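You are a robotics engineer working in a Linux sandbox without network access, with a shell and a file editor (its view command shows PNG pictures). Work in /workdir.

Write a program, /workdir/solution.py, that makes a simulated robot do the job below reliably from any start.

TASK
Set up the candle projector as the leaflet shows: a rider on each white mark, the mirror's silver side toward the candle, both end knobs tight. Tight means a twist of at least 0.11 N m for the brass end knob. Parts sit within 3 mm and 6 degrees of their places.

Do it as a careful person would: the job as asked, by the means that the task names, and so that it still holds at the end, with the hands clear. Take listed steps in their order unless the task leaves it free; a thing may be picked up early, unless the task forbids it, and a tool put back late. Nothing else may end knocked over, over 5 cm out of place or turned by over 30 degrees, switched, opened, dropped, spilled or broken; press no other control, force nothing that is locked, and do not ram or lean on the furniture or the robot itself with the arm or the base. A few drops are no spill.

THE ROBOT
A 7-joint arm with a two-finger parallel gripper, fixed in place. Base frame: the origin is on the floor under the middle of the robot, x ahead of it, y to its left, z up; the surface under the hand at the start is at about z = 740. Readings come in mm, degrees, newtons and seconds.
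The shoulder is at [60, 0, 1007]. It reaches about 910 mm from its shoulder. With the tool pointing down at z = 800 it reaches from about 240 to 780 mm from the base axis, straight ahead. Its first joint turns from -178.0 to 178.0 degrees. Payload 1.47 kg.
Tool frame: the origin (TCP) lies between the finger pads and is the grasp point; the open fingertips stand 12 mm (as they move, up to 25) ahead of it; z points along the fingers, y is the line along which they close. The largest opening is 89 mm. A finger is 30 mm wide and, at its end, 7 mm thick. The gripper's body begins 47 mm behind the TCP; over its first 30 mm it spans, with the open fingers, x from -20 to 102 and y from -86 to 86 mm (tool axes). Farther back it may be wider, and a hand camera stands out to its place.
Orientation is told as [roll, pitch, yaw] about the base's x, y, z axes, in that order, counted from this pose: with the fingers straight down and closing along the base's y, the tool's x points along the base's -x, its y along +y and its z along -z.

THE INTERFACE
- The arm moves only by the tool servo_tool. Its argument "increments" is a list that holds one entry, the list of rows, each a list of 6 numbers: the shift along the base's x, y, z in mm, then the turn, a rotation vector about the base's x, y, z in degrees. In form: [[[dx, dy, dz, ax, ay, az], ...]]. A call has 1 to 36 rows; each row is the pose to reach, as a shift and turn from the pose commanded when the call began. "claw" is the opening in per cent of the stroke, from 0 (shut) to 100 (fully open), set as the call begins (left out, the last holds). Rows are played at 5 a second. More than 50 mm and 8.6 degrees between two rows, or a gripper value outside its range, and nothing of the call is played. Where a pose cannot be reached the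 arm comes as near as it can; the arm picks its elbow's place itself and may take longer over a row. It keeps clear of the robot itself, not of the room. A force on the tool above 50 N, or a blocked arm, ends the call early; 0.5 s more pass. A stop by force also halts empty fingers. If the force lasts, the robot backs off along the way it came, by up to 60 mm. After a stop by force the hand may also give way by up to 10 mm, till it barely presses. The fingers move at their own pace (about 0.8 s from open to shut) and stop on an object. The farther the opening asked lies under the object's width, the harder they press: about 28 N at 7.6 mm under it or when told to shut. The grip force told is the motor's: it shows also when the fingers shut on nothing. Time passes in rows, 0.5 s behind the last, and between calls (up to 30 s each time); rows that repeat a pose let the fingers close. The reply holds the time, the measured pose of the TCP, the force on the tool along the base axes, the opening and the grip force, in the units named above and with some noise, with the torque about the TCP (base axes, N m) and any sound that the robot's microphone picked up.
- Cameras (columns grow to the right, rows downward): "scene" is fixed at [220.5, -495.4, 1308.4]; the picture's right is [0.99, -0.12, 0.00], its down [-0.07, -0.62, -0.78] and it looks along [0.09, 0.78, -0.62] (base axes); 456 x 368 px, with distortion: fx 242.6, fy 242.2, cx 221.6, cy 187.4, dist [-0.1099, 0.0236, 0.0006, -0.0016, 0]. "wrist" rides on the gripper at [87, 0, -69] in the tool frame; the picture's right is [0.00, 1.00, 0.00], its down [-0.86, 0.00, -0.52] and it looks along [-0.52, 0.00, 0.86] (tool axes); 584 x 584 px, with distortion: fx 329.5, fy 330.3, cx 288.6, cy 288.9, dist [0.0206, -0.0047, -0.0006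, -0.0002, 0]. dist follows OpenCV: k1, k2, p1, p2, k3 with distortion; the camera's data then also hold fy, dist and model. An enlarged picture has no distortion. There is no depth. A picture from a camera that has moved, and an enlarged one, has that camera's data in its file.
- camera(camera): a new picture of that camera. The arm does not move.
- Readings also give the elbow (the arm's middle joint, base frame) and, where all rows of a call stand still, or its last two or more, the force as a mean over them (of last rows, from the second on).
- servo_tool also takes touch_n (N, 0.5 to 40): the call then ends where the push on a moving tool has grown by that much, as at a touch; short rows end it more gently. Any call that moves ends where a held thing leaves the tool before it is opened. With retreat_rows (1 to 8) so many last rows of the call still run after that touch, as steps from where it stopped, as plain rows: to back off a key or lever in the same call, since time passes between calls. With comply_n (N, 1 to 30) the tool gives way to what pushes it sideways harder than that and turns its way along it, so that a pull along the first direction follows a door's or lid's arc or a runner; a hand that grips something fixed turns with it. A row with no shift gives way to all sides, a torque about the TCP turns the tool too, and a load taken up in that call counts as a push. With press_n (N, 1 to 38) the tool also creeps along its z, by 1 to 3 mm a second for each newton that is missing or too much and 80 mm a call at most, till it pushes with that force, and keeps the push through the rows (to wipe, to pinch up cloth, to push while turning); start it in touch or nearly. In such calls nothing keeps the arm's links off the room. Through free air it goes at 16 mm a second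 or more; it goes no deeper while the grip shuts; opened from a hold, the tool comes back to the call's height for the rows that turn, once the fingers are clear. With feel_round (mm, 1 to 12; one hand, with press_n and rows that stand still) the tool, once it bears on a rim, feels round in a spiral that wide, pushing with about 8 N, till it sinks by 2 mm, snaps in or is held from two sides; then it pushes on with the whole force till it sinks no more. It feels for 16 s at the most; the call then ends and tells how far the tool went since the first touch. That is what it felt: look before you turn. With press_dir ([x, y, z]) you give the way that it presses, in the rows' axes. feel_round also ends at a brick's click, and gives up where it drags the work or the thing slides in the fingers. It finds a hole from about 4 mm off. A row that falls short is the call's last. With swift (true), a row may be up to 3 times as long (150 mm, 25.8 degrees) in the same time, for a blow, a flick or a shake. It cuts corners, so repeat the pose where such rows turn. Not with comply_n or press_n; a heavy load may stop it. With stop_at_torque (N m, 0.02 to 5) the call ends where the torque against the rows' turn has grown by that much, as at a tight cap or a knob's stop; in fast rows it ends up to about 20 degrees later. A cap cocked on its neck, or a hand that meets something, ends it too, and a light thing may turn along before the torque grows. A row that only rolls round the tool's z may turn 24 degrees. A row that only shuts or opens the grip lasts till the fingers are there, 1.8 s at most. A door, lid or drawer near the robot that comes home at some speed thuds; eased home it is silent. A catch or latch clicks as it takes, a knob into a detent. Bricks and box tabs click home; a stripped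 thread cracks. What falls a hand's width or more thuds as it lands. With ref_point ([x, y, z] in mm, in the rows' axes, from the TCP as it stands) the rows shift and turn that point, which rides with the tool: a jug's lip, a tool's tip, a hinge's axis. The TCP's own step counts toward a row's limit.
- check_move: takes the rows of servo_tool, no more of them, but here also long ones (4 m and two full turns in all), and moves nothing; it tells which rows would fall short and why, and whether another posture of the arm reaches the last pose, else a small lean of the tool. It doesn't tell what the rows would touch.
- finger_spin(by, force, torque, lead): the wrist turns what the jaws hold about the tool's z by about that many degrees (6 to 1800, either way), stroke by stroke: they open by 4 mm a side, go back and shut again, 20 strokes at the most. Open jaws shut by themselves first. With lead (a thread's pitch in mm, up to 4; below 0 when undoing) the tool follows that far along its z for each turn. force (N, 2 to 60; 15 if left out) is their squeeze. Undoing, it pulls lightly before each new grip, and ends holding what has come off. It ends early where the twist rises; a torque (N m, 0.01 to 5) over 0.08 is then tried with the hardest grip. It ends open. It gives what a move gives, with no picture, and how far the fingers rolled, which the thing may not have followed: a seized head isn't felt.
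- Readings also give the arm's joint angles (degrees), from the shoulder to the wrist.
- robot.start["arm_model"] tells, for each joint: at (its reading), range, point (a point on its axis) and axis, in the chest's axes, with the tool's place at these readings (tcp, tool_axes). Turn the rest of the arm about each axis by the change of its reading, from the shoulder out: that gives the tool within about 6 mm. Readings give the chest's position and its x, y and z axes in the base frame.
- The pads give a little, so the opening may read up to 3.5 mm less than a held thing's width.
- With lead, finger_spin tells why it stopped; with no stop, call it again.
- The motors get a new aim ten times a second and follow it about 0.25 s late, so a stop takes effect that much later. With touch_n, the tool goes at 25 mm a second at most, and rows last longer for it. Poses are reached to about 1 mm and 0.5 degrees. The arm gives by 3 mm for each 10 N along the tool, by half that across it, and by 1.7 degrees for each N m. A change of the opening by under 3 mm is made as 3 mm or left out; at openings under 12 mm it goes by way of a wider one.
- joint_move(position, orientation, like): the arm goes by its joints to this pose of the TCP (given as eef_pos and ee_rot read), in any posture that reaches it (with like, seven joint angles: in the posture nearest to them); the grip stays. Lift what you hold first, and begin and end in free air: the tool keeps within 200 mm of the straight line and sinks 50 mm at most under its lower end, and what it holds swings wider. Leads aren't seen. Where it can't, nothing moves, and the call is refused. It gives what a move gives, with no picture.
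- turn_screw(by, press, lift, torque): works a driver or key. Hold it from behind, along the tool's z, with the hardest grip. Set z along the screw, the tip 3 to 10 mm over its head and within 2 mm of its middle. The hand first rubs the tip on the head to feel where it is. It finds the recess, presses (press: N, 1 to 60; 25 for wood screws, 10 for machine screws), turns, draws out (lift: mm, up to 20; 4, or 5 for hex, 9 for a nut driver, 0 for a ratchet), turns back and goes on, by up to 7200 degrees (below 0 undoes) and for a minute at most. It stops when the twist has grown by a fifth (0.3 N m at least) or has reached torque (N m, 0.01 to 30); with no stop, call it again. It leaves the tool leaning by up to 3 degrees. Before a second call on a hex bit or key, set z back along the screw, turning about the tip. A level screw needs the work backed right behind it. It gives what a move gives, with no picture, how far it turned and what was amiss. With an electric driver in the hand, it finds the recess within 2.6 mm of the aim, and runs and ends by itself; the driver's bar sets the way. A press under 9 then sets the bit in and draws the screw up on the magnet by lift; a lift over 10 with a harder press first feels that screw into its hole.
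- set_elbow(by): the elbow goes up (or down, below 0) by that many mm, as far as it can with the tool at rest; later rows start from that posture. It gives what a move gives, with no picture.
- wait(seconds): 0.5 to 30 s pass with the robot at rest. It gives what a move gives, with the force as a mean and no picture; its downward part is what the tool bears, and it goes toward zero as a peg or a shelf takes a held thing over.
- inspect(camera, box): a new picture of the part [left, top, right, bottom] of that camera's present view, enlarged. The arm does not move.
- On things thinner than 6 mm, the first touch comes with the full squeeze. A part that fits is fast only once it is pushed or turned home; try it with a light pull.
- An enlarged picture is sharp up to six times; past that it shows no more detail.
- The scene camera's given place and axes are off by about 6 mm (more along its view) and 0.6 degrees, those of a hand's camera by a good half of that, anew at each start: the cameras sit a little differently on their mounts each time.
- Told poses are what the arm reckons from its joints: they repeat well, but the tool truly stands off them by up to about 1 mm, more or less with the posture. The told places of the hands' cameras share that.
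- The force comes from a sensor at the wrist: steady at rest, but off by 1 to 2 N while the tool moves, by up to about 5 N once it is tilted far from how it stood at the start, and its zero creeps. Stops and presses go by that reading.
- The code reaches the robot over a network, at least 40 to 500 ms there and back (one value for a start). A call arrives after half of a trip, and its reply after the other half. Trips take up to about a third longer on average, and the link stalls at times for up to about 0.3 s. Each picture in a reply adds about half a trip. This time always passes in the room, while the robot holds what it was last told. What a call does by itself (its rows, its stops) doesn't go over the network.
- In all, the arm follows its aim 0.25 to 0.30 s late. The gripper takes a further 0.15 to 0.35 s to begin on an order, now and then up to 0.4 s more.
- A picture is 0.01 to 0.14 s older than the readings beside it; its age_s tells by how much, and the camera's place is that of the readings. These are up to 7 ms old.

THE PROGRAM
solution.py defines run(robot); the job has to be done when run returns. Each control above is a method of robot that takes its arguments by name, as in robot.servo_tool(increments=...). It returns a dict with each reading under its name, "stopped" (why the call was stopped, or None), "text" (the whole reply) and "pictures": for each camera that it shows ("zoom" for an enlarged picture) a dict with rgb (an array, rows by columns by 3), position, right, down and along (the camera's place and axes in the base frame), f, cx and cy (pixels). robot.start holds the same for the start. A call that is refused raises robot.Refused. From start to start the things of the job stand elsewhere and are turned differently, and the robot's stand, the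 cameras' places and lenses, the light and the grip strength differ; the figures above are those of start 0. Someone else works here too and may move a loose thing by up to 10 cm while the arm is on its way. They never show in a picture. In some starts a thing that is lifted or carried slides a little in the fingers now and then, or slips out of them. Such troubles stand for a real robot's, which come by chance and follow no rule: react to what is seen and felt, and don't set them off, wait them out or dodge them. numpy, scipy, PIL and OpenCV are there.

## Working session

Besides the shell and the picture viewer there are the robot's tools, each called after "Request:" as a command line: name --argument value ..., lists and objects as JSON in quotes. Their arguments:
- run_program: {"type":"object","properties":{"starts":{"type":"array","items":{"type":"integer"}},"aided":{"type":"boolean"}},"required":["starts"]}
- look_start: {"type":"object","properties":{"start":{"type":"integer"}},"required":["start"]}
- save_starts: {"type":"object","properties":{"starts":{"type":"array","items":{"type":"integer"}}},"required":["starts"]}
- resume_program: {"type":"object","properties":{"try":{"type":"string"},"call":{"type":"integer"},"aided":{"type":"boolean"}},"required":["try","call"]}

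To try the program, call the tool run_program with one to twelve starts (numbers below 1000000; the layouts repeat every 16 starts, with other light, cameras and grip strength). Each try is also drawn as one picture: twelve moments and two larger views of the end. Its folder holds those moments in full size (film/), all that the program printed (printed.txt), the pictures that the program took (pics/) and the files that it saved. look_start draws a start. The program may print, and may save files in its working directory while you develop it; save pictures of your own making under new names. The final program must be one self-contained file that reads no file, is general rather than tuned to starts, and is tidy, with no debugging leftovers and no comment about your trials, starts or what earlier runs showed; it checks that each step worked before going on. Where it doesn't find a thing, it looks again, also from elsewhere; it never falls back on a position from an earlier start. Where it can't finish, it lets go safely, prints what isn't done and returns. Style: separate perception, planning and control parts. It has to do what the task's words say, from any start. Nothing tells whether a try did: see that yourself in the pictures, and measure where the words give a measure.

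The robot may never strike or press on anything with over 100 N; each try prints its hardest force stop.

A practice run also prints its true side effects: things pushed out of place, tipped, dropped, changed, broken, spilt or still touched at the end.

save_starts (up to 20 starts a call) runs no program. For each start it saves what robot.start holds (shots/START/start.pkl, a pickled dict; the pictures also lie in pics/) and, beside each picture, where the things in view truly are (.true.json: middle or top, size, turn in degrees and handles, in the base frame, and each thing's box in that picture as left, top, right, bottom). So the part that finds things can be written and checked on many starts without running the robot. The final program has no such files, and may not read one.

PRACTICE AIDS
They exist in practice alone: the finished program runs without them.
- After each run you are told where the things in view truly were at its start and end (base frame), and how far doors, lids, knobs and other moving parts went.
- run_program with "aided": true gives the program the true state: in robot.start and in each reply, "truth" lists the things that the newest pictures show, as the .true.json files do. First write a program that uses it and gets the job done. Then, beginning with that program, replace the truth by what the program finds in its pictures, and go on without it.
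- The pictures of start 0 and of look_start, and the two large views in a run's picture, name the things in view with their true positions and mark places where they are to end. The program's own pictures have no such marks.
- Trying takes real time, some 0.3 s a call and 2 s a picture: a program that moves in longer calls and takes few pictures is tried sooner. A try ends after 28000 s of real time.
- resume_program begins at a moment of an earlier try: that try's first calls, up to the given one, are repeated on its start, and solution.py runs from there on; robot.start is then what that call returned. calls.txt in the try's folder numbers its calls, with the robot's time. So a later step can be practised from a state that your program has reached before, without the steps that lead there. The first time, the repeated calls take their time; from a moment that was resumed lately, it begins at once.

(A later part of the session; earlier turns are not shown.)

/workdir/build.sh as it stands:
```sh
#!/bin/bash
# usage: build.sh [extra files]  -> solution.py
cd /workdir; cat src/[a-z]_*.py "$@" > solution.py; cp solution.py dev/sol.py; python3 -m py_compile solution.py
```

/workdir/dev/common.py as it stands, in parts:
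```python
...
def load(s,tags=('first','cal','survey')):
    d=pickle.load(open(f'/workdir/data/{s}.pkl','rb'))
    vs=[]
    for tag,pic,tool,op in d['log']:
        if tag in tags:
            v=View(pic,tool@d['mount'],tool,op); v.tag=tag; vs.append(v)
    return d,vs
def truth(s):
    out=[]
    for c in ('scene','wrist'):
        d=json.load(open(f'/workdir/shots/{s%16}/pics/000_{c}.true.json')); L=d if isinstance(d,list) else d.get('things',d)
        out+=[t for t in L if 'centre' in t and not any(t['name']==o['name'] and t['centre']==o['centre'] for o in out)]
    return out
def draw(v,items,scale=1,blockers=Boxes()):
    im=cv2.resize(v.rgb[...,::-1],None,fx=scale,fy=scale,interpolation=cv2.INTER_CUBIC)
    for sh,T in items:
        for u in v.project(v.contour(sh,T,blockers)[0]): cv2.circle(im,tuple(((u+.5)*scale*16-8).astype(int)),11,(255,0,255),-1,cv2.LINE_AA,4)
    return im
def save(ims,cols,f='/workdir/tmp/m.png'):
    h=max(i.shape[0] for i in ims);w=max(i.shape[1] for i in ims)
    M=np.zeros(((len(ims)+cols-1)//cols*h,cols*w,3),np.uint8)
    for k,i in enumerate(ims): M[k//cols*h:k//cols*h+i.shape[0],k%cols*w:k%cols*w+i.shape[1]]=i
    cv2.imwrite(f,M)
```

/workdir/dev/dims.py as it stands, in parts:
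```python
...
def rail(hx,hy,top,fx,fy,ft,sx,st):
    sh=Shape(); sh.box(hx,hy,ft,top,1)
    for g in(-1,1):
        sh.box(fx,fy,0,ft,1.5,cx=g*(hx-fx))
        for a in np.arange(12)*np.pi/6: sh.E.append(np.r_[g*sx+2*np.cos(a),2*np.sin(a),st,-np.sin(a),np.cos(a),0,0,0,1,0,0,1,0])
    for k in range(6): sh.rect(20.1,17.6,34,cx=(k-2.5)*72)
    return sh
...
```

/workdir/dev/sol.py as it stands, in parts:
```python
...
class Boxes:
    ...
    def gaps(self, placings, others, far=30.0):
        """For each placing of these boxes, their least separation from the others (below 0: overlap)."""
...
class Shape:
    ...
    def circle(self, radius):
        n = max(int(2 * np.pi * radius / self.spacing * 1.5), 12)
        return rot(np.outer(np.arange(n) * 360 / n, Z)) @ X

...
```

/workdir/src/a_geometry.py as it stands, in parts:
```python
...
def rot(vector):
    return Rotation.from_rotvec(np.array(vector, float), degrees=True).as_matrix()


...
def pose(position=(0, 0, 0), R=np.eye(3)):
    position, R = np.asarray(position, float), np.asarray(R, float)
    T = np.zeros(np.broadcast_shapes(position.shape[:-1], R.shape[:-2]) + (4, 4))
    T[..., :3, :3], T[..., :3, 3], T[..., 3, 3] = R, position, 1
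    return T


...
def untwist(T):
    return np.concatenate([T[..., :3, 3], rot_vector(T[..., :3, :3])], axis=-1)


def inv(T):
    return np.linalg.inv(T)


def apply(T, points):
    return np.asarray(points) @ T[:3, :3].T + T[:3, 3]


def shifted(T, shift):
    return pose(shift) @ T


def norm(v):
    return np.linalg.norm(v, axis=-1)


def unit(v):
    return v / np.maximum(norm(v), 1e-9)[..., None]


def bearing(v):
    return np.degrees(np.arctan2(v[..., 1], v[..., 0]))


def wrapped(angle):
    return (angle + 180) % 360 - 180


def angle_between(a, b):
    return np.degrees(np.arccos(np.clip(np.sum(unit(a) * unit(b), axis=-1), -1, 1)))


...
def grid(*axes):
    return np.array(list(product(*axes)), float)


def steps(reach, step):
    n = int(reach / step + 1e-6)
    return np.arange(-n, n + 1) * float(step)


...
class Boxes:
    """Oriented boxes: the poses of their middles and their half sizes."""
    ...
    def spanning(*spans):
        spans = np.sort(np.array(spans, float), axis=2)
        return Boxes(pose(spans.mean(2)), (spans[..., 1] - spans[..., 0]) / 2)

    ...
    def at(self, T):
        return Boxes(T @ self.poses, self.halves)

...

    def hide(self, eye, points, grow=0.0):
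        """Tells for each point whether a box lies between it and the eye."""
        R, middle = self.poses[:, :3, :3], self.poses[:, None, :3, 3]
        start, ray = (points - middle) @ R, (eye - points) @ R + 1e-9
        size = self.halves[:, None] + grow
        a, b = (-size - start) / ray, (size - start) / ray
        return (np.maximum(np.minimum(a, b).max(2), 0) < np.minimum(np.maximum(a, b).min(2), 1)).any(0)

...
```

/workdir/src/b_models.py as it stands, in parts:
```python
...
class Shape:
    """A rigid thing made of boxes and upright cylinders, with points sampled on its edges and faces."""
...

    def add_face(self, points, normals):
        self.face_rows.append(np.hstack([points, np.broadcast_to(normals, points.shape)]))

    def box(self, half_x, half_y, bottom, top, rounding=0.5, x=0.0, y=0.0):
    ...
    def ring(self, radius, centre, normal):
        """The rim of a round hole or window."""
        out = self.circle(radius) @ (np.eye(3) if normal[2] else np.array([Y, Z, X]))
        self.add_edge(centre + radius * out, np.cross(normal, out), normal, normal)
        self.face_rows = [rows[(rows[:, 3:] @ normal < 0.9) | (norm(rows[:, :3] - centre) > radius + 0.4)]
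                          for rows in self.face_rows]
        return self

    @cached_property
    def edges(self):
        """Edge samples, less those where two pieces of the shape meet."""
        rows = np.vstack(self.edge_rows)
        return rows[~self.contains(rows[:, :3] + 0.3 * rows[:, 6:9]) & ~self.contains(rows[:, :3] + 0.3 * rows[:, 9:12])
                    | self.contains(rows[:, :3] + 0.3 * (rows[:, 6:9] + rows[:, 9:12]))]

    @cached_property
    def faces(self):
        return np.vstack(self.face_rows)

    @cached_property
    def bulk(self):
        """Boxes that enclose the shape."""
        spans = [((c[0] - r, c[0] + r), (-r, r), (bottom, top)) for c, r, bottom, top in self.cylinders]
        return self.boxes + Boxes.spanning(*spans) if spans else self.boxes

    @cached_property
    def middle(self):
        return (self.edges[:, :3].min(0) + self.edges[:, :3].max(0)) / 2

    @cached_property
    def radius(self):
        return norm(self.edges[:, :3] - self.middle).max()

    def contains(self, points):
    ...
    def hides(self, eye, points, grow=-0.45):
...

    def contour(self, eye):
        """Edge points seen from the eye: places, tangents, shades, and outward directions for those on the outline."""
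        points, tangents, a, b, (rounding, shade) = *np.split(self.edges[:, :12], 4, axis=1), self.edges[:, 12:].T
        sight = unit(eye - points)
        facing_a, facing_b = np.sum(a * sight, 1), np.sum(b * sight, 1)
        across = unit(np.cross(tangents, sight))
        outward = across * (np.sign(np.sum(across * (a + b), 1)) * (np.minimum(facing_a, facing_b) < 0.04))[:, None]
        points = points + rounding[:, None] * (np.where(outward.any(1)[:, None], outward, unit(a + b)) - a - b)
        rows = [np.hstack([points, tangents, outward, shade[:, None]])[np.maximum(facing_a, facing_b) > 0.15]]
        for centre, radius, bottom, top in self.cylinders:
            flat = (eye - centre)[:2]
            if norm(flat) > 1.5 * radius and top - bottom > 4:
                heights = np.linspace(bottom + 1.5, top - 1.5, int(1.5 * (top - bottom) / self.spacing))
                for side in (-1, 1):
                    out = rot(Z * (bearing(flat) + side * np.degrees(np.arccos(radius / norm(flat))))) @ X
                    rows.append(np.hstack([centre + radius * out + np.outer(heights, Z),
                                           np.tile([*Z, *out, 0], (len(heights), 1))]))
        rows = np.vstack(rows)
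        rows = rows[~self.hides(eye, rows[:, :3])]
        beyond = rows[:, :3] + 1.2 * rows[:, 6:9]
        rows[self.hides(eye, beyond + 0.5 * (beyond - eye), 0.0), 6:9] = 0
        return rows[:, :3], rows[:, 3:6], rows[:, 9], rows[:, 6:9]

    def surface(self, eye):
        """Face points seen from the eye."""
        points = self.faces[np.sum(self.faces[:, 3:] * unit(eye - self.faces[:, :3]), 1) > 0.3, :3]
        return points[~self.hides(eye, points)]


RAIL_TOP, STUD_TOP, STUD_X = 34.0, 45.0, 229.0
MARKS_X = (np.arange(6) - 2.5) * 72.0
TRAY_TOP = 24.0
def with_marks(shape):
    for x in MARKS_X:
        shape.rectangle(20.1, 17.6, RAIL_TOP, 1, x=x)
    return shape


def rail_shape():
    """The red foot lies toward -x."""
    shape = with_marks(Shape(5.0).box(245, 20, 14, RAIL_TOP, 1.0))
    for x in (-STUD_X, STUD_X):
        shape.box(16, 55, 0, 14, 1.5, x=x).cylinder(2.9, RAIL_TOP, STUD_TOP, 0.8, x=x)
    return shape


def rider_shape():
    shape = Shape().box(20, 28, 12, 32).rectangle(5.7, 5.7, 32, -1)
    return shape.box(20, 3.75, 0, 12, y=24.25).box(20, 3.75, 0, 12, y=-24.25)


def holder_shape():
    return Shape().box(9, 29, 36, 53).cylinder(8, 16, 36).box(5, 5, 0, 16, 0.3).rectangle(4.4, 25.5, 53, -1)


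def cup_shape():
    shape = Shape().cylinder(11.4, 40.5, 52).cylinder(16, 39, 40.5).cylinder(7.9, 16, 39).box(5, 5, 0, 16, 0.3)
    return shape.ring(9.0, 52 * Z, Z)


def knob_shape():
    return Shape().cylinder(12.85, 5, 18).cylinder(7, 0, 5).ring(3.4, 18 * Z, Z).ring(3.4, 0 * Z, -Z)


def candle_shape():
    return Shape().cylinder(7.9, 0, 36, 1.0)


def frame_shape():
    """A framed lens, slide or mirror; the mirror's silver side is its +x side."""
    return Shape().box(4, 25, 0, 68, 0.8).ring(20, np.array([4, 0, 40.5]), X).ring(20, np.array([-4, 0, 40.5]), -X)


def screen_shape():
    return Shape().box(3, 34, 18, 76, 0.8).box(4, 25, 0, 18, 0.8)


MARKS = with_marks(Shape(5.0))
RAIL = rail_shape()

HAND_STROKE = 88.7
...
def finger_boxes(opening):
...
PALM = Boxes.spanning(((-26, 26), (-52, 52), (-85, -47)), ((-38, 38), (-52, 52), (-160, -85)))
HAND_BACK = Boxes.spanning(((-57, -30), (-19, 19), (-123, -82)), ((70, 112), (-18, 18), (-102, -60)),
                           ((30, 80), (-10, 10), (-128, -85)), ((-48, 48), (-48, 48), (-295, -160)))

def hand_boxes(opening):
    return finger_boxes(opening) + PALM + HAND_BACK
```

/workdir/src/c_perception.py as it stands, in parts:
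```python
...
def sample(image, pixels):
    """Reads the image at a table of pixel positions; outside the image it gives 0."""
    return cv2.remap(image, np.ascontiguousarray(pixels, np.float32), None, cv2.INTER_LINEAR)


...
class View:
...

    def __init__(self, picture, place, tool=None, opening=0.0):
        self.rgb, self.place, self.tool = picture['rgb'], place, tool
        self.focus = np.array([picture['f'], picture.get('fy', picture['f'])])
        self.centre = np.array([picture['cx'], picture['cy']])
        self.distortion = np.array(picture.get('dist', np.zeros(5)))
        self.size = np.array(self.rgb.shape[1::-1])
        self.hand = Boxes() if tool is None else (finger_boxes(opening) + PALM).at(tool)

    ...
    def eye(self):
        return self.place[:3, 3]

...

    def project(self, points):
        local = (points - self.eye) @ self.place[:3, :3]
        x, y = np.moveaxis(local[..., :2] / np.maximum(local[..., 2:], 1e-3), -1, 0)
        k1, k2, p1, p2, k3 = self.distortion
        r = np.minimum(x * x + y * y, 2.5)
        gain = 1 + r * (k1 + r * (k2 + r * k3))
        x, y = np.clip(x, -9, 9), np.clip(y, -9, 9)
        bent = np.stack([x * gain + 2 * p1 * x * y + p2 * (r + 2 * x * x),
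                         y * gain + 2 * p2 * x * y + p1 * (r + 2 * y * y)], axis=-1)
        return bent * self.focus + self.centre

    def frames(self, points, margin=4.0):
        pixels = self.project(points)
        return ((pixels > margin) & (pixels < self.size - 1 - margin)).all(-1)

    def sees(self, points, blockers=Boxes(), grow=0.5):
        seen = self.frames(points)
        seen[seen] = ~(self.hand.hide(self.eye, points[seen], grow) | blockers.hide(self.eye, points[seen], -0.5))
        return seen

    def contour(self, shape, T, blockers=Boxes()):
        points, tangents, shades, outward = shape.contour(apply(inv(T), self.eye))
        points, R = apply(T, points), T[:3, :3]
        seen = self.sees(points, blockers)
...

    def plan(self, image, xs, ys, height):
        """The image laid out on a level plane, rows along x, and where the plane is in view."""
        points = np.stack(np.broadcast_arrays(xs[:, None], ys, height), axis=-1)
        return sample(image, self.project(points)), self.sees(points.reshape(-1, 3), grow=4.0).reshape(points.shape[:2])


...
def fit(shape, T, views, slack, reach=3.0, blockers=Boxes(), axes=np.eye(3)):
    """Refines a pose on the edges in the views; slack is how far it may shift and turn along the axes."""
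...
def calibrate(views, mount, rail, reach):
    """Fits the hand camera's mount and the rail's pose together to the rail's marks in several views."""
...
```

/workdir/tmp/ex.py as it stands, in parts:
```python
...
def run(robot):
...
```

```bash
cd /workdir; python3 - <<'E'
p='src/b_models.py'; s=open(p).read()
s=s.replace('''    def add_face(self, points, normals):
        self.face_rows.append(np.hstack([points, np.broadcast_to(normals, points.shape)]))
''','''    def add_face(self, points, normals, painted=True):
        self.face_rows.append(np.hstack([points, np.broadcast_to(normals, points.shape),
                                         np.full((len(points), 1), painted)]))
''')
s=s.replace('''        self.face_rows = [rows[(rows[:, 3:] @ normal < 0.9) | (norm(rows[:, :3] - centre) > radius + 0.4)]
                          for rows in self.face_rows]
        return self
''','''        self.face_rows = [rows[(rows[:, 3:6] @ normal < 0.9) | (norm(rows[:, :3] - centre) > radius + 0.4)]
                          for rows in self.face_rows]
        return self

    def window(self, side):
        """The round pane in a frame's side, which does not have the frame's colour."""
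        centre = np.array([4 * side, 0, 40.5])
        self.ring(20, centre, side * X).add_face(centre + grid((0,), steps(9, 3), steps(9, 3)), side * X, False)
        return self
''')
s=s.replace('''        """Face points seen from the eye."""
        points = self.faces[np.sum(self.faces[:, 3:] * unit(eye - self.faces[:, :3]), 1) > 0.3, :3]
        return points[~self.hides(eye, points)]
''','''        """Face points seen from the eye, and which of them have the thing's colour."""
        rows = self.faces[np.sum(self.faces[:, 3:6] * unit(eye - self.faces[:, :3]), 1) > 0.3]
        rows = rows[~self.hides(eye, rows[:, :3])]
        return rows[:, :3], rows[:, 6] > 0
''')
s=s.replace('''def frame_shape():
    """A framed lens, slide or mirror; the mirror's silver side is its +x side."""
    return Shape().box(4, 25, 0, 68, 0.8).ring(20, np.array([4, 0, 40.5]), X).ring(20, np.array([-4, 0, 40.5]), -X)
''','''def mirror_shape():
    """The silver side is the +x side."""
    return Shape().box(4, 25, 0, 68, 0.8).window(1)


def frame_shape():
    return mirror_shape().window(-1)
''')
s=s.replace('''MARKS = with_marks(Shape(5.0))
RAIL = rail_shape()
''','''@dataclass(frozen=True)
class Paint:
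    """A range of hue, saturation and brightness, counted against the rail's white marks."""
    hue: float
    hue_reach: float
    saturation: tuple
    brightness: tuple = (0.15, 9)

    def share(self, hsv):
        hue, saturation, brightness = np.moveaxis(hsv, -1, 0)
        inside = np.minimum.reduce([(self.hue_reach - abs(wrapped(hue - self.hue))) / 4,
                                    (saturation - self.saturation[0]) / 0.08, (self.saturation[1] - saturation) / 0.08,
                                    (brightness - self.brightness[0]) / 0.1, (self.brightness[1] - brightness) / 0.1])
        return np.clip(inside + 0.5, 0, 1).astype(np.float32)


WOOD = Paint(36, 9, (0.2, 0.5))
BRASS = Paint(42, 12, (0.48, 2))
PALE = Paint(0, 360, (-1, 0.21), (0.5, 9))

UPRIGHT, UPSIDE_DOWN, ON_FACE, ON_BACK, ON_SIDE = (0, 0, 0), (180, 0, 0), (0, 90, 0), (0, -90, 0), (90, 0, 0)


@dataclass(frozen=True, eq=False)
class Kind:
    """A kind of part. symmetry is the turn about its z that leaves it the same (0 if it is round),
    sunk how deep it stands in its hole in a tray, and rests the turns in which it can lie still."""
    name: str
    shape: Shape
    paint: Paint
    symmetry: float
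    sunk: float
    rests: tuple

    def resting(self, rest):
        """The pose in which it rests on the plane z = 0, with its middle above the origin."""
        R = rot(rest)
        x, y, _ = R @ self.shape.middle
        return pose((-x, -y, -(self.shape.edges[:, :3] @ R[2]).min()), R)

    def yaws(self, rest):
        period = self.symmetry if rest in (UPRIGHT, UPSIDE_DOWN) else 360
        return np.arange(0, max(period, 1), 10.0 if self.shape.radius > 25 else 15.0)


def plate(name, shape, paint, symmetry=180):
    rests = (UPRIGHT, ON_FACE, ON_SIDE, UPSIDE_DOWN) + ((ON_BACK,) if symmetry > 180 else ())
    return Kind(name, shape, paint, symmetry, 17, rests)


RIDER = Kind('rider', rider_shape(), PALE, 180, 0, (UPRIGHT, UPSIDE_DOWN, ON_FACE, ON_SIDE))
KNOB = Kind('end knob', knob_shape(), BRASS, 0, 0, (UPRIGHT, UPSIDE_DOWN, ON_FACE))
HOLDER = Kind('slotted holder', holder_shape(), Paint(0, 360, (-1, 0.6), (-1, 0.34)), 180, 16,
              (UPRIGHT, ON_FACE, UPSIDE_DOWN, (124, 0, 0)))
CUP = Kind('candle holder', cup_shape(), BRASS, 90, 16, (UPRIGHT, (0, 74, 0), UPSIDE_DOWN, (0, 110, 0)))
CANDLE = Kind('candle', candle_shape(), BRASS, 0, 17, (UPRIGHT, ON_FACE))
MIRROR = plate('mirror', mirror_shape(), Paint(235, 25, (0.25, 2)), 360)
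CONDENSER = plate('green condenser', frame_shape(), Paint(112, 38, (0.28, 2)))
SLIDE = plate('arrow slide', frame_shape(), Paint(51, 8, (0.5, 2)))
OBJECTIVE = plate('red objective', frame_shape(), Paint(3, 16, (0.42, 2)))
SCREEN = plate('white screen', screen_shape(), PALE)

MARKS = with_marks(Shape(5.0))
RAIL = rail_shape()
TRAYS = [Shape(8.0).box(half_length, 85, 0, TRAY_TOP) for half_length in (210, 200)]
''')
s=s.replace('''def hand_boxes(opening):
    return finger_boxes(opening) + PALM + HAND_BACK
''','''def hand_boxes(opening):
    return finger_boxes(opening) + PALM + HAND_BACK


@dataclass(eq=False)
class Part:
    """A part on the bench or in the hand; its pose is None while its place is not known."""
    kind: Kind
    pose: np.ndarray = None
    fitted: bool = False

    @property
    def middle(self):
        return apply(self.pose, self.kind.shape.middle)


@dataclass
class Scene:
    """What is known of the bench, and of the hand's camera."""
    table: float
    mount: np.ndarray
    shoulder: np.ndarray
    white: np.ndarray = None
    rail: np.ndarray = None
    trays: list = field(default_factory=list)
    parts: list = field(default_factory=list)

    @property
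    def bench(self):
        """A level frame under the rail's middle, with x pointing away from the robot."""
        across = self.rail[:3, 1]
        return pose(self.rail[:3, 3], rot(Z * bearing(across * np.sign(across @ (self.rail[:3, 3] - self.shoulder)))))

    def solids(self, *without):
        boxes = Boxes() if self.rail is None else RAIL.bulk.at(self.rail)
        for shape, T in self.trays:
            boxes += shape.bulk.at(T)
        for part in self.parts:
            if part.pose is not None and part not in without:
                boxes += part.kind.shape.bulk.at(part.pose)
        return boxes

    def obstacles(self, *without):
        """The solids, the table, and the room behind the rail where the leaflet leans."""
        boxes = self.solids(*without) + Boxes.spanning(((-1500, 1500), (-1500, 1500), (self.table - 50, self.table)))
        if self.rail is not None:
            boxes += Boxes.spanning(((0, 400), (-400, 400), (0, 330))).at(self.bench @ pose(70 * X, rot(25 * Y)))
        return boxes

    def on_tray(self, points, margin=0.0):
        inside = np.zeros(len(points), bool)
        for shape, T in self.trays:
            inside |= (abs(apply(inv(T), points)[:, :2]) < shape.boxes.halves[0, :2] + margin).all(1)
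        return inside

    def ceiling(self, *a):
        return self.table + 110
''')
open(p,'w').write(s)

p='src/c_perception.py'; s=open(p).read()
s=s.replace('''    def __init__(self, picture, place, tool=None, opening=0.0):
        self.rgb, self.place, self.tool = picture['rgb'], place, tool
''','''    def __init__(self, picture, place, tool=None, opening=0.0, white=None):
        self.rgb, self.place, self.tool, self.white, self.paints = picture['rgb'], place, tool, white, {}
''')
s=s.replace('''    def project(self, points):''','''    @cached_property
    def edge_maps(self):
        """For each of eight directions, how near each pixel is to an edge that runs that way."""
        maps = []
        for angle in np.radians(np.arange(8) * 22.5):
            c, s, (gx, gy) = np.float32(np.cos(angle)), np.float32(np.sin(angle)), self.gradients
            clean = norm(c * gy - s * gx) - 1.5 * norm(c * gx + s * gy) - self.grain
            spread = cv2.dilate(np.clip(clean / (4 * self.grain), 0, 1), np.ones((2, 2)))
            maps.append((255 * cv2.GaussianBlur(spread, (0, 0), 1.2)).astype(np.uint8))
        return np.array(maps)

    def painted(self, paint):
        """How far each pixel has the paint's colour."""
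        if paint not in self.paints:
            self.paints[paint] = paint.share(cv2.cvtColor(self.smooth / np.float32(self.white), cv2.COLOR_RGB2HSV))
        return self.paints[paint]

    def project(self, points):''')
s=s.replace('''    def plan(self, image, xs, ys, height):''','''    def likeness(self, kind, T, blockers, shifts=np.zeros((1, 2)), most=400):
        """For each level shift of the pose, how well the edges, the colour inside and the colour outside agree."""
        points, tangents, _, outward = self.contour(kind.shape, T, blockers)
        faces, painted = kind.shape.surface(apply(inv(T), self.eye))
        faces = apply(T, faces)
        seen = self.sees(faces, blockers)
        inside = faces[seen & painted]
        outside = np.vstack([(points + 3 * outward)[outward.any(1)], faces[seen & ~painted]])
        if min(len(points), len(inside), len(outside)) < 4:
            return None

        def pixels(spots):
            spots = spots[::len(spots) // most + 1]
            here, *moved = self.project(spots + np.array([0 * X, X, Y])[:, None])
            table = np.rint(here + np.tensordot(shifts, moved - here, 1)).astype(int)
            return tuple(np.clip(table[..., k], 0, self.size[k] - 1) for k in (1, 0))

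        ways = np.rint(bearing(self.project(points + tangents) - self.project(points)) / 22.5).astype(int) % 8
        edges = self.edge_maps[(ways[::len(ways) // most + 1], *pixels(points))].mean(1) / 255
        colour = self.painted(kind.paint)
        return np.array([edges, colour[pixels(inside)].mean(1), 1 - colour[pixels(outside)].mean(1)]).T

    def plan(self, image, xs, ys, height):''')
s+='''

def white_of(views, rail):
    marks = apply(rail, grid(MARKS_X, (-8, 8), (RAIL_TOP,)))
    seen = [(view, marks[view.sees(marks)]) for view in views]
    return np.median(np.vstack([sample(v.smooth, v.project(spots)[None])[0] for v, spots in seen if len(spots)]), axis=0)


def spot_trays(views, scene, cell=4.0):
    """Fits the two wooden trays' rectangles to the wood-coloured ground."""
    reach = steps(720, cell)
    middle = apply(scene.bench, -170 * X)
    plans = [view.plan(view.painted(WOOD), middle[0] + reach, middle[1] + reach, scene.table + TRAY_TOP) for view in views]
    wood = np.max([share * seen for share, seen in plans], axis=0)
    centre, options = (len(reach) - 1) / 2, []
    for shape in TRAYS:
        size = np.rint(2 * shape.boxes.halves[0, 1::-1] / cell).astype(int) // 2 * 2 + 1
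        peaks = []
        for yaw in np.arange(0, 180, 1.5):
            level = cv2.warpAffine(wood, cv2.getRotationMatrix2D((centre, centre), -yaw, 1), wood.shape)
            inner, outer = [cv2.boxFilter(level, -1, tuple(size + rim), normalize=False) for rim in (0, 6)]
            score = (2.5 * inner - 1.5 * outer) / size.prod()
            for i, j in np.argwhere((score > 0.45) & (score == cv2.dilate(score, np.ones((41, 41))))):
                R = rot(Z * yaw)
                peaks.append((score[i, j], pose([*middle[:2], scene.table] + R @ [reach[i], reach[j], 0], R)))
        for _, T in apart(peaks, 150)[:2]:
            T, support = fit(shape, T, views, (10, 10, 0.3, 0.1, 0.1, 3), reach=12)
            options.append((support, T, shape))
    return [(shape, T) for _, T, shape in apart(options, 150)[:2]]


def apart(options, distance, point=np.zeros(3)):
    """Options (score, pose, ...) from the best down, less those that lie near a better one."""
    kept = []
    for option in sorted(options, key=lambda o: -o[0]):
        if all(norm(apply(option[1], point) - apply(other[1], point)) > distance for other in kept):
            kept.append(option)
    return kept


class Search:
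    """Looks for parts in a set of views, by their colour and their edges."""
    TILE = 26.0
    RESTING = (3, 3, 0.7, 0.5, 0.5, 8)

    def __init__(self, scene, views):
        self.scene, self.views = scene, views

    def best_views(self, point, blockers, most=3):
        clear = [view for view in self.views if view.frames(point[None], 22)[0] and view.sees(point[None], blockers, 6)[0]]
        return sorted(clear, key=lambda view: norm(view.eye - point))[:most]

    def tiles(self, kind, height, low, high):
        """Places at this height near which the views agree on the kind's colour and show some edges."""
        xs, ys = [np.arange(a, b + 1, 2.0) for a, b in zip(low, high)]
        window, votes, against = np.ones((int(self.TILE / 2) + 4,) * 2), 0, 0
        for view in self.views:
            colour, seen = view.plan(view.painted(kind.paint), xs, ys, height)
            edges, _ = view.plan(view.edge_maps.max(0), xs, ys, height)
            hit = (cv2.dilate(cv2.blur(colour, (2, 2)), window) > 0.7) & \\
                  (cv2.dilate(edges, np.ones((int(kind.shape.radius) + 8,) * 2)) > 120)
            votes, against = votes + (hit & seen), against + (~hit & seen)
        stride = int(self.TILE / 2)
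        return [np.array([xs[i], ys[j], 0]) for i, j in np.argwhere((votes > 2 * against)[::stride, ::stride]) * stride]

    def guesses(self, kind, rest, low, high):
        """The best resting pose in each promising tile, on the table and on the trays."""
        scene, found = self.scene, []
        solids, shifts = scene.solids(), grid(*[steps(self.TILE / 2 + 1, 2)] * 2)
        levels = {(0.0, False), (TRAY_TOP, True), (TRAY_TOP - kind.sunk * (rest == UPRIGHT), True)}
        for level, on_tray in levels:
            start = shifted(kind.resting(rest), (scene.table + level) * Z)
            height = max(apply(start, kind.shape.middle)[2], scene.table + on_tray * (TRAY_TOP + 4))
            for tile in self.tiles(kind, height, low, high):
                spots = tile + np.column_stack([shifts, np.full(len(shifts), height)])
                allowed = (scene.on_tray(spots) == on_tray) & ~solids.hold(spots, 1.0)
                views = self.best_views(apply(start, kind.shape.middle) + tile + 8 * Z, Boxes())
                if not allowed.any() or not views:
                    continue
                near, best = solids.near(spots[0], 120), (0, None)
                for yaw in kind.yaws(rest):
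                    T = pose(tile, rot(Z * yaw)) @ start
                    marks = [m for m in (v.likeness(kind, T, near, shifts[allowed], 60) for v in views) if m is not None]
                    if marks:
                        scores = merit(np.mean(marks, axis=0))
                        if scores.max() > best[0]:
                            best = (scores.max(), shifted(T, (*shifts[allowed][scores.argmax()], 0)))
                found.append(best)
        return [guess for guess in found if guess[0] > 0.3]

    def confirm(self, kind, T, slack=RESTING):
        """Refines a guess; gives its score and its pose."""
        middle = apply(T, kind.shape.middle)
        near = self.scene.solids().near(middle, 120)
        views = self.best_views(middle + 8 * Z, Boxes(), 4)
        T, support = fit(kind.shape, T, views, slack, 3.0, near)
        marks = [m for m in (view.likeness(kind, T, near) for view in views) if m is not None]
        self.last = (len(marks), np.mean(marks, axis=0)[0] if marks else 0, support)
        return (merit(np.mean(marks, axis=0))[0] if marks else 0.0), T


def merit(marks):
    edges, inside, outside = marks.T
    return edges * inside * (0.6 + 0.4 * outside)
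'''
open(p,'w').write(s)
p='src/a_geometry.py'; s=open(p).read()
s=s.replace('''    def hide(self, eye''','''    def distances(self, points):
        """For each box and point, how far the point lies outside the box (below 0: inside)."""
        return (abs((points - self.poses[:, None, :3, 3]) @ self.poses[:, :3, :3]) - self.halves[:, None]).max(2)

    def hold(self, points, grow=0.0):
        return (self.distances(points) < grow).any(0)

    def near(self, point, distance):
        keep = self.distances(point[None])[:, 0] < distance
        return Boxes(self.poses[keep], self.halves[keep])

    def hide(self, eye''')
open(p,'w').write(s)
E
./build.sh; cat > dev/t4.py <<'E'
from common import *
KIN=[(HOLDER,5),(MIRROR,1),(CONDENSER,1),(OBJECTIVE,1),(SLIDE,1),(RIDER,6),(CUP,1),(KNOB,2),(CANDLE,1),(SCREEN,1)]
def setup(s):
    d,vs=load(s); sc=Scene(d['rail'][2,3],d['mount'],np.array([60,0,1007.]),rail=d['rail'])
    sc.mount,sc.rail,_=calibrate(vs,sc.mount,sc.rail,3); sc.white=white_of(vs,sc.rail)
    vs=[v for v in vs if v.tag!='cal']
    for v in vs: v.white=sc.white
    return sc,vs
if __name__=='__main__':
  for s in map(int,sys.argv[1:]):
    sc,vs=setup(s); t=time.time()
    sc.trays=spot_trays(vs,sc); print(s,[(sh.boxes.halves[0,0],untwist(T)[[0,1,5]]) for sh,T in sc.trays],round(time.time()-t,1))
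    S=Search(sc,vs); c=apply(sc.bench,grid((-400,60),(-620,620),(0,)))[:,:2]
    for kind,n in KIN:
        t=time.time(); G=[]
        for rest in kind.rests[:2 if kind in(HOLDER,CANDLE) else 1]: G+=S.guesses(kind,rest,c.min(0),c.max(0))
        t1=time.time()-t; R=[]
        for g,T in apart(G,6,kind.shape.middle)[:3*n+3]:
            R.append((*S.confirm(kind,T),g,S.last))
        R=apart(R,20,kind.shape.middle)
        print('  ',kind.name,len(G),round(t1,1),round(time.time()-t,1))
        for i,(m,T,g,l) in enumerate(R[:n+1]):
            print('      ','*' if i<n else ' ',round(m,2),round(g,2),apply(T,kind.shape.middle).round(1),round(bearing(T[:3,1])-90),round(angle_between(T[:3,2],Z)),l[0],l[1],round(l[2],2))
            if i<n: sc.parts.append(Part(kind,T))
    save([draw(v,[(p.kind.shape,p.pose) for p in sc.parts]+sc.trays) for v in vs],4,f'/workdir/tmp/d{s}.png')
E
export OMP_NUM_THREADS=1 OPENBLAS_NUM_THREADS=1; cd dev; time python3 t4.py 14
```

```text
14 [(np.float64(200.0), array([435.18, 327.38, 135.08])), (np.float64(210.0), array([115.96, 643.56, 135.15]))] 3.5
   slotted holder 24 157.3 158.5
       * 0.76 0.76 [429.6 151.  767.6] -210 0 3 [0.78 0.99 0.97] 0.79
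       * 0.74 0.66 [329.4 298.7 767.6] 71 0 4 [0.78 0.99 0.89] 0.79
       * 0.73 0.7 [481.3 143.4 768. ] -223 0 3 [0.78 1.   0.87] 0.83
       * 0.69 0.65 [404.8 222.1 767.6] 76 0 4 [0.76 0.99 0.81] 0.8
       * 0.6 0.56 [211.4 356.3 749.7] -157 90 4 [0.65 0.99 0.82] 0.67
         0.5 0.4 [264.2 717.4 750.3] -135 90 3 [0.71 0.73 0.9 ] 0.46Traceback (most recent call last):
  File "/workdir/dev/t4.py", line 19, in <module>
    R.append((*S.confirm(kind,T),g,S.last))
               ~~~~~~~~~^^^^^^^^
  File "/workdir/dev/sol.py", line 908, in confirm
    T, support = fit(kind.shape, T, views, slack, 3.0, near)
                 ~~~^^^^^^^^^^^^^^^^^^^^^^^^^^^^^^^^^^^^^^^^
  File "/workdir/dev/sol.py", line 764, in fit
    match = Match.joined([view.match(shape, now, span, blockers) for view in views])
  File "/workdir/dev/sol.py", line 608, in joined
    return Match(*[np.concatenate(column) for column in zip(*[vars(m).values() for m in matches])])
TypeError: Match.__init__() missing 5 required positional arguments: 'points', 'normals', 'gaps', 'strengths', and 'errors'

real	3m5.850s
user	2m51.914s
sys	0m7.125s
```

```bash
cd /workdir/dev; cat > t5.py <<'E'
from t4 import *
import cProfile,pstats
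sc,vs=setup(14); sc.trays=spot_trays(vs,sc); S=Search(sc,vs); c=apply(sc.bench,grid((-400,60),(-620,620),(0,)))[:,:2]
t=time.time(); T=S.tiles(HOLDER,767,c.min(0),c.max(0)); print(len(T),time.time()-t); 
print(len(HOLDER.shape.edges),len(HOLDER.shape.faces))
near=sc.solids(); P=pose([429,151,740]); v=S.best_views(P[:3,3],Boxes())[0]; sh=grid(steps(14,2),steps(14,2))
cProfile.run('for i in range(200): v.likeness(HOLDER,P,near,sh,60)','/tmp/prof'); pstats.Stats('/tmp/prof').sort_stats('cumtime').print_stats(14)
xs,ys=np.arange(c.min(0)[0],c.max(0)[0],2),np.arange(c.min(0)[1],c.max(0)[1],2)
A=np.array([np.where(m[...,None],c_,np.nan) for c_,m in [v.plan(v.smooth,xs,ys,767) for v in vs]]); im=np.nan_to_num(np.nanmedian(A,0)).astype(np.uint8)
for t in T: cv2.circle(im,(int((t[1]-ys[0])/2),int((t[0]-xs[0])/2)),2,(255,0,255),-1)
cv2.imwrite('/workdir/tmp/m.png',im[...,::-1])
E
export OMP_NUM_THREADS=1 OPENBLAS_NUM_THREADS=1; python3 t5.py 2>&1 | grep -v -i warn | cut -c1-150
```

```text
  A=np.array([np.where(m[...,None],c_,np.nan) for c_,m in [v.plan(v.smooth,xs,ys,767) for v in vs]]); im=np.nan_to_num(np.nanmedian(A,0)).astype(np.ui
238 6.1786394119262695
306 512
Sun Dec 27 01:44:19 2026    /tmp/prof

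         215803 function calls in 0.585 seconds

   Ordered by: cumulative time
   List reduced from 142 to 14 due to restriction <14>

   ncalls  tottime  percall  cumtime  percall filename:lineno(function)
        1    0.000    0.000    0.585    0.585 {built-in method builtins.exec}
        1    0.001    0.001    0.585    0.585 <string>:1(<module>)
      200    0.034    0.000    0.584    0.003 /workdir/dev/sol.py:716(likeness)
      200    0.005    0.000    0.284    0.001 /workdir/dev/sol.py:685(contour)
      200    0.030    0.000    0.165    0.001 /workdir/dev/sol.py:352(contour)
      400    0.005    0.000    0.163    0.000 /workdir/dev/sol.py:680(sees)
     1400    0.066    0.000    0.161    0.000 /workdir/dev/sol.py:142(hide)
     9600    0.120    0.000    0.120    0.000 {method 'reduce' of 'numpy.ufunc' objects}
      600    0.022    0.000    0.115    0.000 /workdir/dev/sol.py:727(pixels)
     1400    0.058    0.000    0.106    0.000 /workdir/dev/sol.py:665(project)
      600    0.026    0.000    0.087    0.000 /workdir/dev/sol.py:342(hides)
     1400    0.001    0.000    0.046    0.000 {method 'max' of 'numpy.ndarray' objects}
     1400    0.001    0.000    0.045    0.000 {method 'min' of 'numpy.ndarray' objects}
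```

View /workdir/tmp/m.png

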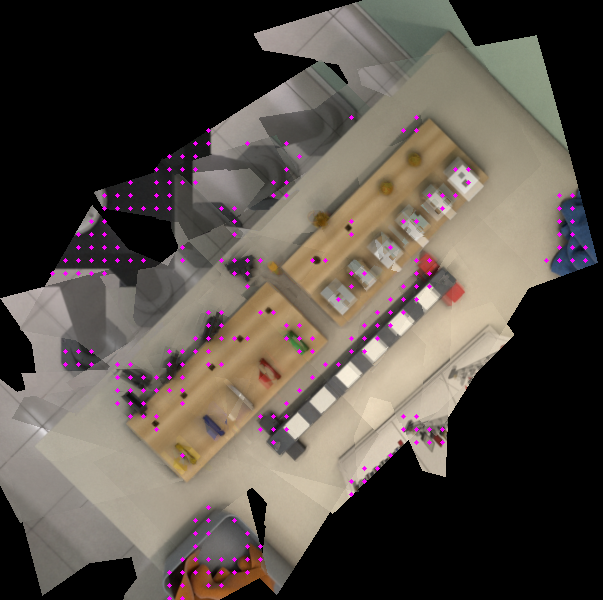

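```bash
cd /workdir; python3 - <<'E'
p='src/c_perception.py'; s=open(p).read()
i=s.index('class Search:')
s=s[:i]+'''class Search:
    """Looks for parts in a set of views, by their colour and their edges."""
    RESTING = (3, 3, 0.7, 0.5, 0.5, 8)
    SURE, LIKELY = 0.6, 0.42

    def __init__(self, scene, views):
        self.scene, self.views = scene, views

    def best_views(self, point, most):
        clear = [view for view in self.views if view.covers(point[None], 22)[0]]
        return sorted(clear, key=lambda view: norm(view.eye - point))[:most]

    def stances(self, kind, rests):
        """The ways to rest at the origin: the rest, the pose, and whether that is on a tray."""
        return [(rest, shifted(kind.resting(rest), (self.scene.table + level) * Z), level > 0) for rest in rests
                for level in {0.0, TRAY_TOP, TRAY_TOP - kind.sunk * (rest == UPRIGHT)}]

    def seeds(self, kind, rests, region):
        """Places in the region, best first, where the views agree on something of the kind's colour and size."""
        scene, spots = self.scene, region.reshape(-1, 3).copy()
        on_tray, best = scene.on_tray(spots), np.zeros(len(spots))
        images = [view.blobs(kind.paint, kind.shape.radius) for view in self.views]
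        heights = {(round(apply(T, kind.shape.middle)[2] / 4) * 4, tray) for _, T, tray in self.stances(kind, rests)}
        for height, tray in heights:
            spots[:, 2] = max(height, scene.table + tray * (TRAY_TOP + 6))
            total, count = np.zeros(len(spots)), np.zeros(len(spots))
            for view, image in zip(self.views, images):
                seen = view.covers(spots, 12)
                total += seen * np.log(sample(image, view.project(spots).reshape(*region.shape[:2], 2)).ravel() + 0.01)
                count += seen
            score = np.exp(total / np.maximum(count, 1)) * count / (count + 0.5) * (on_tray == tray)
            best = np.maximum(best, score)
        table = best.reshape(region.shape[:2]).astype(np.float32)
        peaks = np.nonzero((best > 0.03) & (table == cv2.dilate(table, np.ones((7, 7)))).ravel())[0]
        return spots[peaks[np.argsort(-best[peaks])]] * (1, 1, 0)

    def guesses(self, kind, rests, seed):
        """The best pose near the seed for each way of resting."""
        scene, found = self.scene, []
        shifts = grid(*[steps(0.3 * kind.shape.radius + 4, 2)] * 2)
        near = scene.solids().near(seed + scene.table * Z, 130)
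        for rest, start, tray in self.stances(kind, rests):
            middle = apply(start, kind.shape.middle) + seed
            spots = np.column_stack([middle[:2] + shifts, np.full(len(shifts), middle[2] + 5 * tray)])
            allowed = shifts[(scene.on_tray(spots) == tray) & ~near.hold(spots, 1.0)]
            views, best = self.best_views(middle, 3) if len(allowed) else [], (0, None)
            for yaw in kind.yaws(rest) if views else ():
                T = pose(seed, rot(Z * yaw)) @ start
                scores = merit([view.likeness(kind, T, near, allowed, 60) for view in views])
                if scores.max() > best[0]:
                    best = (scores.max(), shifted(T, (*allowed[scores.argmax()], 0)))
            found.append(best)
        return [T for score, T in found if score > max(0.25, 0.75 * max(score for score, _ in found))]

    def confirm(self, kind, T, slack=RESTING):
        """Refines a guess; gives its score and its pose."""
        middle = apply(T, kind.shape.middle)
        near, views = self.scene.solids().near(middle, 130), self.best_views(middle, 4)
        if not views:
            return 0.0, T
        T, _ = fit(kind.shape, T, views, slack, 3.0, near)
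        return merit([view.likeness(kind, T, near) for view in views])[0], T

    def find(self, parts, rests, region, tries=14):
        """Gives poses to as many of these parts, all of one kind, as can be seen in the region."""
        kind, missing, doubtful = parts[0].kind, list(parts), []
        for seed in self.seeds(kind, rests, region):
            taken = any(norm((p.middle - seed)[:2]) < 0.4 * p.kind.shape.radius + 5
                        for p in self.scene.parts if p.pose is not None)
            if taken or RAIL.bulk.at(self.scene.rail).hold([seed + (self.scene.table + 14) * Z], 6)[0]:
                continue
            score, T = max([self.confirm(kind, T) for T in self.guesses(kind, rests, seed)] + [(0.0, None)],
                           key=lambda option: option[0])
            self.log.append((score, T, seed))
            if score > self.SURE and self.vacant(kind, T):
                missing.pop().pose = T
            else:
                doubtful, tries = doubtful + [(score, T)], tries - 1
            if not missing or not tries:
                break
        for score, T in sorted(doubtful, key=lambda option: -option[0]):
            if missing and score > self.LIKELY and self.vacant(kind, T):
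                missing.pop().pose = T

    def vacant(self, kind, T):
        others = sum((p.kind.shape.bulk.at(p.pose) for p in self.scene.parts if p.pose is not None), Boxes())
        return kind.shape.bulk.gaps(T[None], others)[0] > -7


def merit(likenesses):
    """One score, from 0 to 1, out of what several views tell."""
    known = [marks for marks in likenesses if marks is not None]
    edges, inside, outside = np.mean(known, axis=0).T if known else np.zeros((3, 1))
    return edges * inside * (0.6 + 0.4 * outside)
'''
s=s.replace('''    def project(self, points):''','''    def blobs(self, paint, radius):
        """Bright where a thing of this colour and about this many pixels in radius stands out."""
        colour = self.painted(paint) * self.free
        outline = cv2.dilate(colour, np.ones((5, 5))) * self.edge_maps.max(0) / np.float32(255)
        return cv2.GaussianBlur(colour, (0, 0), 0.3 * radius) * cv2.GaussianBlur(outline, (0, 0), 0.55 * radius)

    @cached_property
    def free(self):
        """The pixels that the hand leaves free."""
        mask = np.ones(self.rgb.shape[:2], np.uint8)
        for corners in self.hand.corners().reshape(-1, 8, 3):
            cv2.fillConvexPoly(mask, cv2.convexHull(np.rint(self.project(corners)).astype(np.int32)), 0)
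        return cv2.erode(mask, np.ones((9, 9)))

    def project(self, points):''')
s=s.replace('''    def sees(self, points, blockers=Boxes(), grow=0.5):
        seen = self.frames(points)
        seen[seen] = ~(self.hand.hide(self.eye, points[seen], grow) | blockers.hide(self.eye, points[seen], -0.5))
        return seen

    def contour(self, shape, T, blockers=Boxes()):
        points, tangents, shades, outward = shape.contour(apply(inv(T), self.eye))
''','''    def covers(self, points, margin=4.0):
        """Which of these points, all well beyond the hand, are in the picture."""
        seen = self.frames(points, margin)
        columns, rows = self.project(points[seen]).astype(int).T
        seen[seen] = self.free[rows, columns]
        return seen

    def sees(self, points, blockers=Boxes()):
        seen = self.frames(points)
        seen[seen] = ~(self.hand.hide(self.eye, points[seen], 0.5) | blockers.hide(self.eye, points[seen], -0.5))
        return seen

    def contour(self, shape, T, blockers=Boxes(), stride=1):
        points, tangents, shades, outward = shape.contour(apply(inv(T), self.eye), stride)
''')
s=s.replace("return sample(image, self.project(points)), self.sees(points.reshape(-1, 3), grow=4.0).reshape(points.shape[:2])","return sample(image, self.project(points)), self.covers(points)")
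i=s.index('    def likeness('); j=s.index('    def plan(')
s=s[:i]+'''    def likeness(self, kind, T, blockers, shifts=np.zeros((1, 2)), stride=1):
        """For each level shift of the pose, how well the edges, the colour inside and the colour outside agree."""
        points, tangents, _, outward = self.contour(kind.shape, T, blockers, stride)
        faces, painted = kind.shape.surface(apply(inv(T), self.eye), stride ** 2)
        faces = apply(T, faces)
        seen = self.sees(faces, blockers)
        groups = [points, faces[seen & painted], np.vstack([(points + 3 * outward)[outward.any(1)], faces[seen & ~painted]])]
        if min(map(len, groups)) < 3:
            return None
        here, *moved = self.project(np.vstack(groups) + np.array([0 * X, X, Y])[:, None])
        pixels = np.clip(np.rint(here + np.tensordot(shifts, moved - here, 1)).astype(int), 0, self.size - 1)
        on, inside, outside = np.split(pixels @ (1, self.size[0]), np.cumsum([len(g) for g in groups[:2]]), axis=1)
        ways = np.rint(bearing(self.project(points + tangents) - here[:len(points)]) / 22.5).astype(int) % 8
        colour = self.painted(kind.paint).ravel()
        return np.array([self.edge_maps.reshape(8, -1)[ways, on].mean(1) / 255,
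                         colour[inside].mean(1), 1 - colour[outside].mean(1)]).T

'''+s[j:]
s=s.replace("near, allowed, 60)","near, allowed, stride)").replace("        near = scene.solids().near(seed + scene.table * Z, 130)","        near, stride = scene.solids().near(seed + scene.table * Z, 100), 1 + (kind.shape.radius > 25)")
open(p,'w').write(s)
p='src/b_models.py'; s=open(p).read()
s=s.replace('''    def contour(self, eye):
        """Edge points seen from the eye: places, tangents, shades, and outward directions for those on the outline."""
        points, tangents, a, b, (rounding, shade) = *np.split(self.edges[:, :12], 4, axis=1), self.edges[:, 12:].T
''','''    def contour(self, eye, stride=1):
        """Edge points seen from the eye: places, tangents, shades, and outward directions for those on the outline."""
        rows = self.edges[::stride]
        points, tangents, a, b, (rounding, shade) = *np.split(rows[:, :12], 4, axis=1), rows[:, 12:].T
''')
s=s.replace("int(1.5 * (top - bottom) / self.spacing))","int(1.5 * (top - bottom) / self.spacing / stride))")
s=s.replace('''    def surface(self, eye):
        """Face points seen from the eye, and which of them have the thing's colour."""
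        rows = self.faces[np.sum(self.faces[:, 3:6] * unit(eye - self.faces[:, :3]), 1) > 0.3]
''','''    def surface(self, eye, stride=1):
        """Face points seen from the eye, and which of them have the thing's colour."""
        rows = self.faces[::stride]
        rows = rows[np.sum(rows[:, 3:6] * unit(eye - rows[:, :3]), 1) > 0.3]
''')
s=s.replace("        return np.vstack(self.face_rows)\n","        return np.random.default_rng(0).permutation(np.vstack(self.face_rows))\n")
s=s.replace('''    def on_tray(self, points''','''    def region(self, centre=None, reach=0.0, cell=4.0):
        """A level grid of points around a centre, or else over the whole bench before the rail."""
        xs, ys = (np.arange(-420, 70, cell), steps(660, cell)) if centre is None else (steps(reach, cell),) * 2
        frame = self.bench if centre is None else pose((*centre[:2], self.table))
        return apply(frame, grid(xs, ys, (0,))).reshape(len(xs), len(ys), 3)

    def on_tray(self, points''')
open(p,'w').write(s)
E
./build.sh; cat > dev/t4.py <<'E'
from common import *
KIN=[(HOLDER,5),(MIRROR,1),(CONDENSER,1),(OBJECTIVE,1),(SLIDE,1),(RIDER,6),(CUP,1),(KNOB,2),(CANDLE,1),(SCREEN,1)]
def setup(s):
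    d,vs=load(s); sc=Scene(d['rail'][2,3],d['mount'],np.array([60,0,1007.]),rail=d['rail'])
    sc.mount,sc.rail,_=calibrate(vs,sc.mount,sc.rail,3); sc.white=white_of(vs,sc.rail)
    vs=[v for v in vs if v.tag!='cal']
    for v in vs: v.white=sc.white
    return sc,vs
if __name__=='__main__':
  for s in map(int,sys.argv[1:]):
    sc,vs=setup(s); t=time.time()
    sc.trays=spot_trays(vs,sc); print(s,[(int(sh.boxes.halves[0,0]),untwist(T)[[0,1,5]]) for sh,T in sc.trays],round(time.time()-t,1))
    S=Search(sc,vs); reg=sc.region(); TR=truth(s)
    for kind,n in KIN:
        t=time.time(); S.log=[]; ps=[Part(kind) for _ in range(n)]; sc.parts+=ps
        S.find(ps,kind.rests[:2 if kind in(HOLDER,CANDLE) else 1],reg)
        def err(p):
            e=min(norm(p.middle-t['centre']) for t in TR); return f'{e:.0f}' if e<12 else '?'
        print(f'   {kind.name:16s} {time.time()-t:4.1f}s',' '.join(f'{l[0]:.2f}' for l in S.log),'|',' '.join('NONE' if p.pose is None else err(p)+('L' if p.pose[2,2]<.9 else '') for p in ps), round(bearing(ps[0].pose[:3,0])) if kind in(MIRROR,CUP) and ps[0].pose is not None else '')
    save([draw(v,[(p.kind.shape,p.pose) for p in sc.parts if p.pose is not None]+sc.trays) for v in vs],4,f'/workdir/tmp/d{s}.png')
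    pickle.dump((sc.table,sc.mount,sc.rail,[(TRAYS.index(a),b) for a,b in sc.trays],[(p.kind.name,p.pose) for p in sc.parts]),open(f'/workdir/data/scene{s}.pkl','wb'))
E
export OMP_NUM_THREADS=1 OPENBLAS_NUM_THREADS=1; cd dev; time python3 t4.py 14
```

```text
14 [(200, array([435.18, 327.38, 135.08])), (210, array([115.96, 643.56, 135.15]))] 2.4
   slotted holder    5.2s 0.73 0.00 0.74 0.72 0.69 0.60 | 1L 2 2 2 ? 
   mirror            0.9s 0.88 | 2 -44
   green condenser   1.1s 0.78 | 2 
   red objective     1.1s 0.77 | ? 
   arrow slide       1.1s 0.76 | 2 
   rider             2.8s 0.00 0.57 0.62 0.51 0.00 0.00 0.00 0.49 0.48 0.53 0.00 0.21 0.53 0.00 0.00 | 2 2 3 2 2 2 
   candle holder     0.9s 0.00 0.58 0.00 0.00 | 2 59
   end knob          0.3s 0.70 0.72 | ? ? 
   candle            0.6s 0.63 | 2 
   white screen      2.4s 0.00 0.00 0.00 0.00 0.00 0.23 0.00 0.00 0.00 0.00 0.30 0.00 0.00 0.00 | NONE 
real	0m20.056s
user	0m19.667s
sys	0m0.651s
```

```bash
cd /workdir/dev; export OMP_NUM_THREADS=1 OPENBLAS_NUM_THREADS=1; python3 - <<'E'
import cv2
im=cv2.imread('/workdir/tmp/d14.png'); print(im.shape); cv2.imwrite('/workdir/tmp/m.png',cv2.resize(im,None,fx=0.8,fy=0.8,interpolation=cv2.INTER_AREA))
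E
```

```text
(1752, 2336, 3)
```

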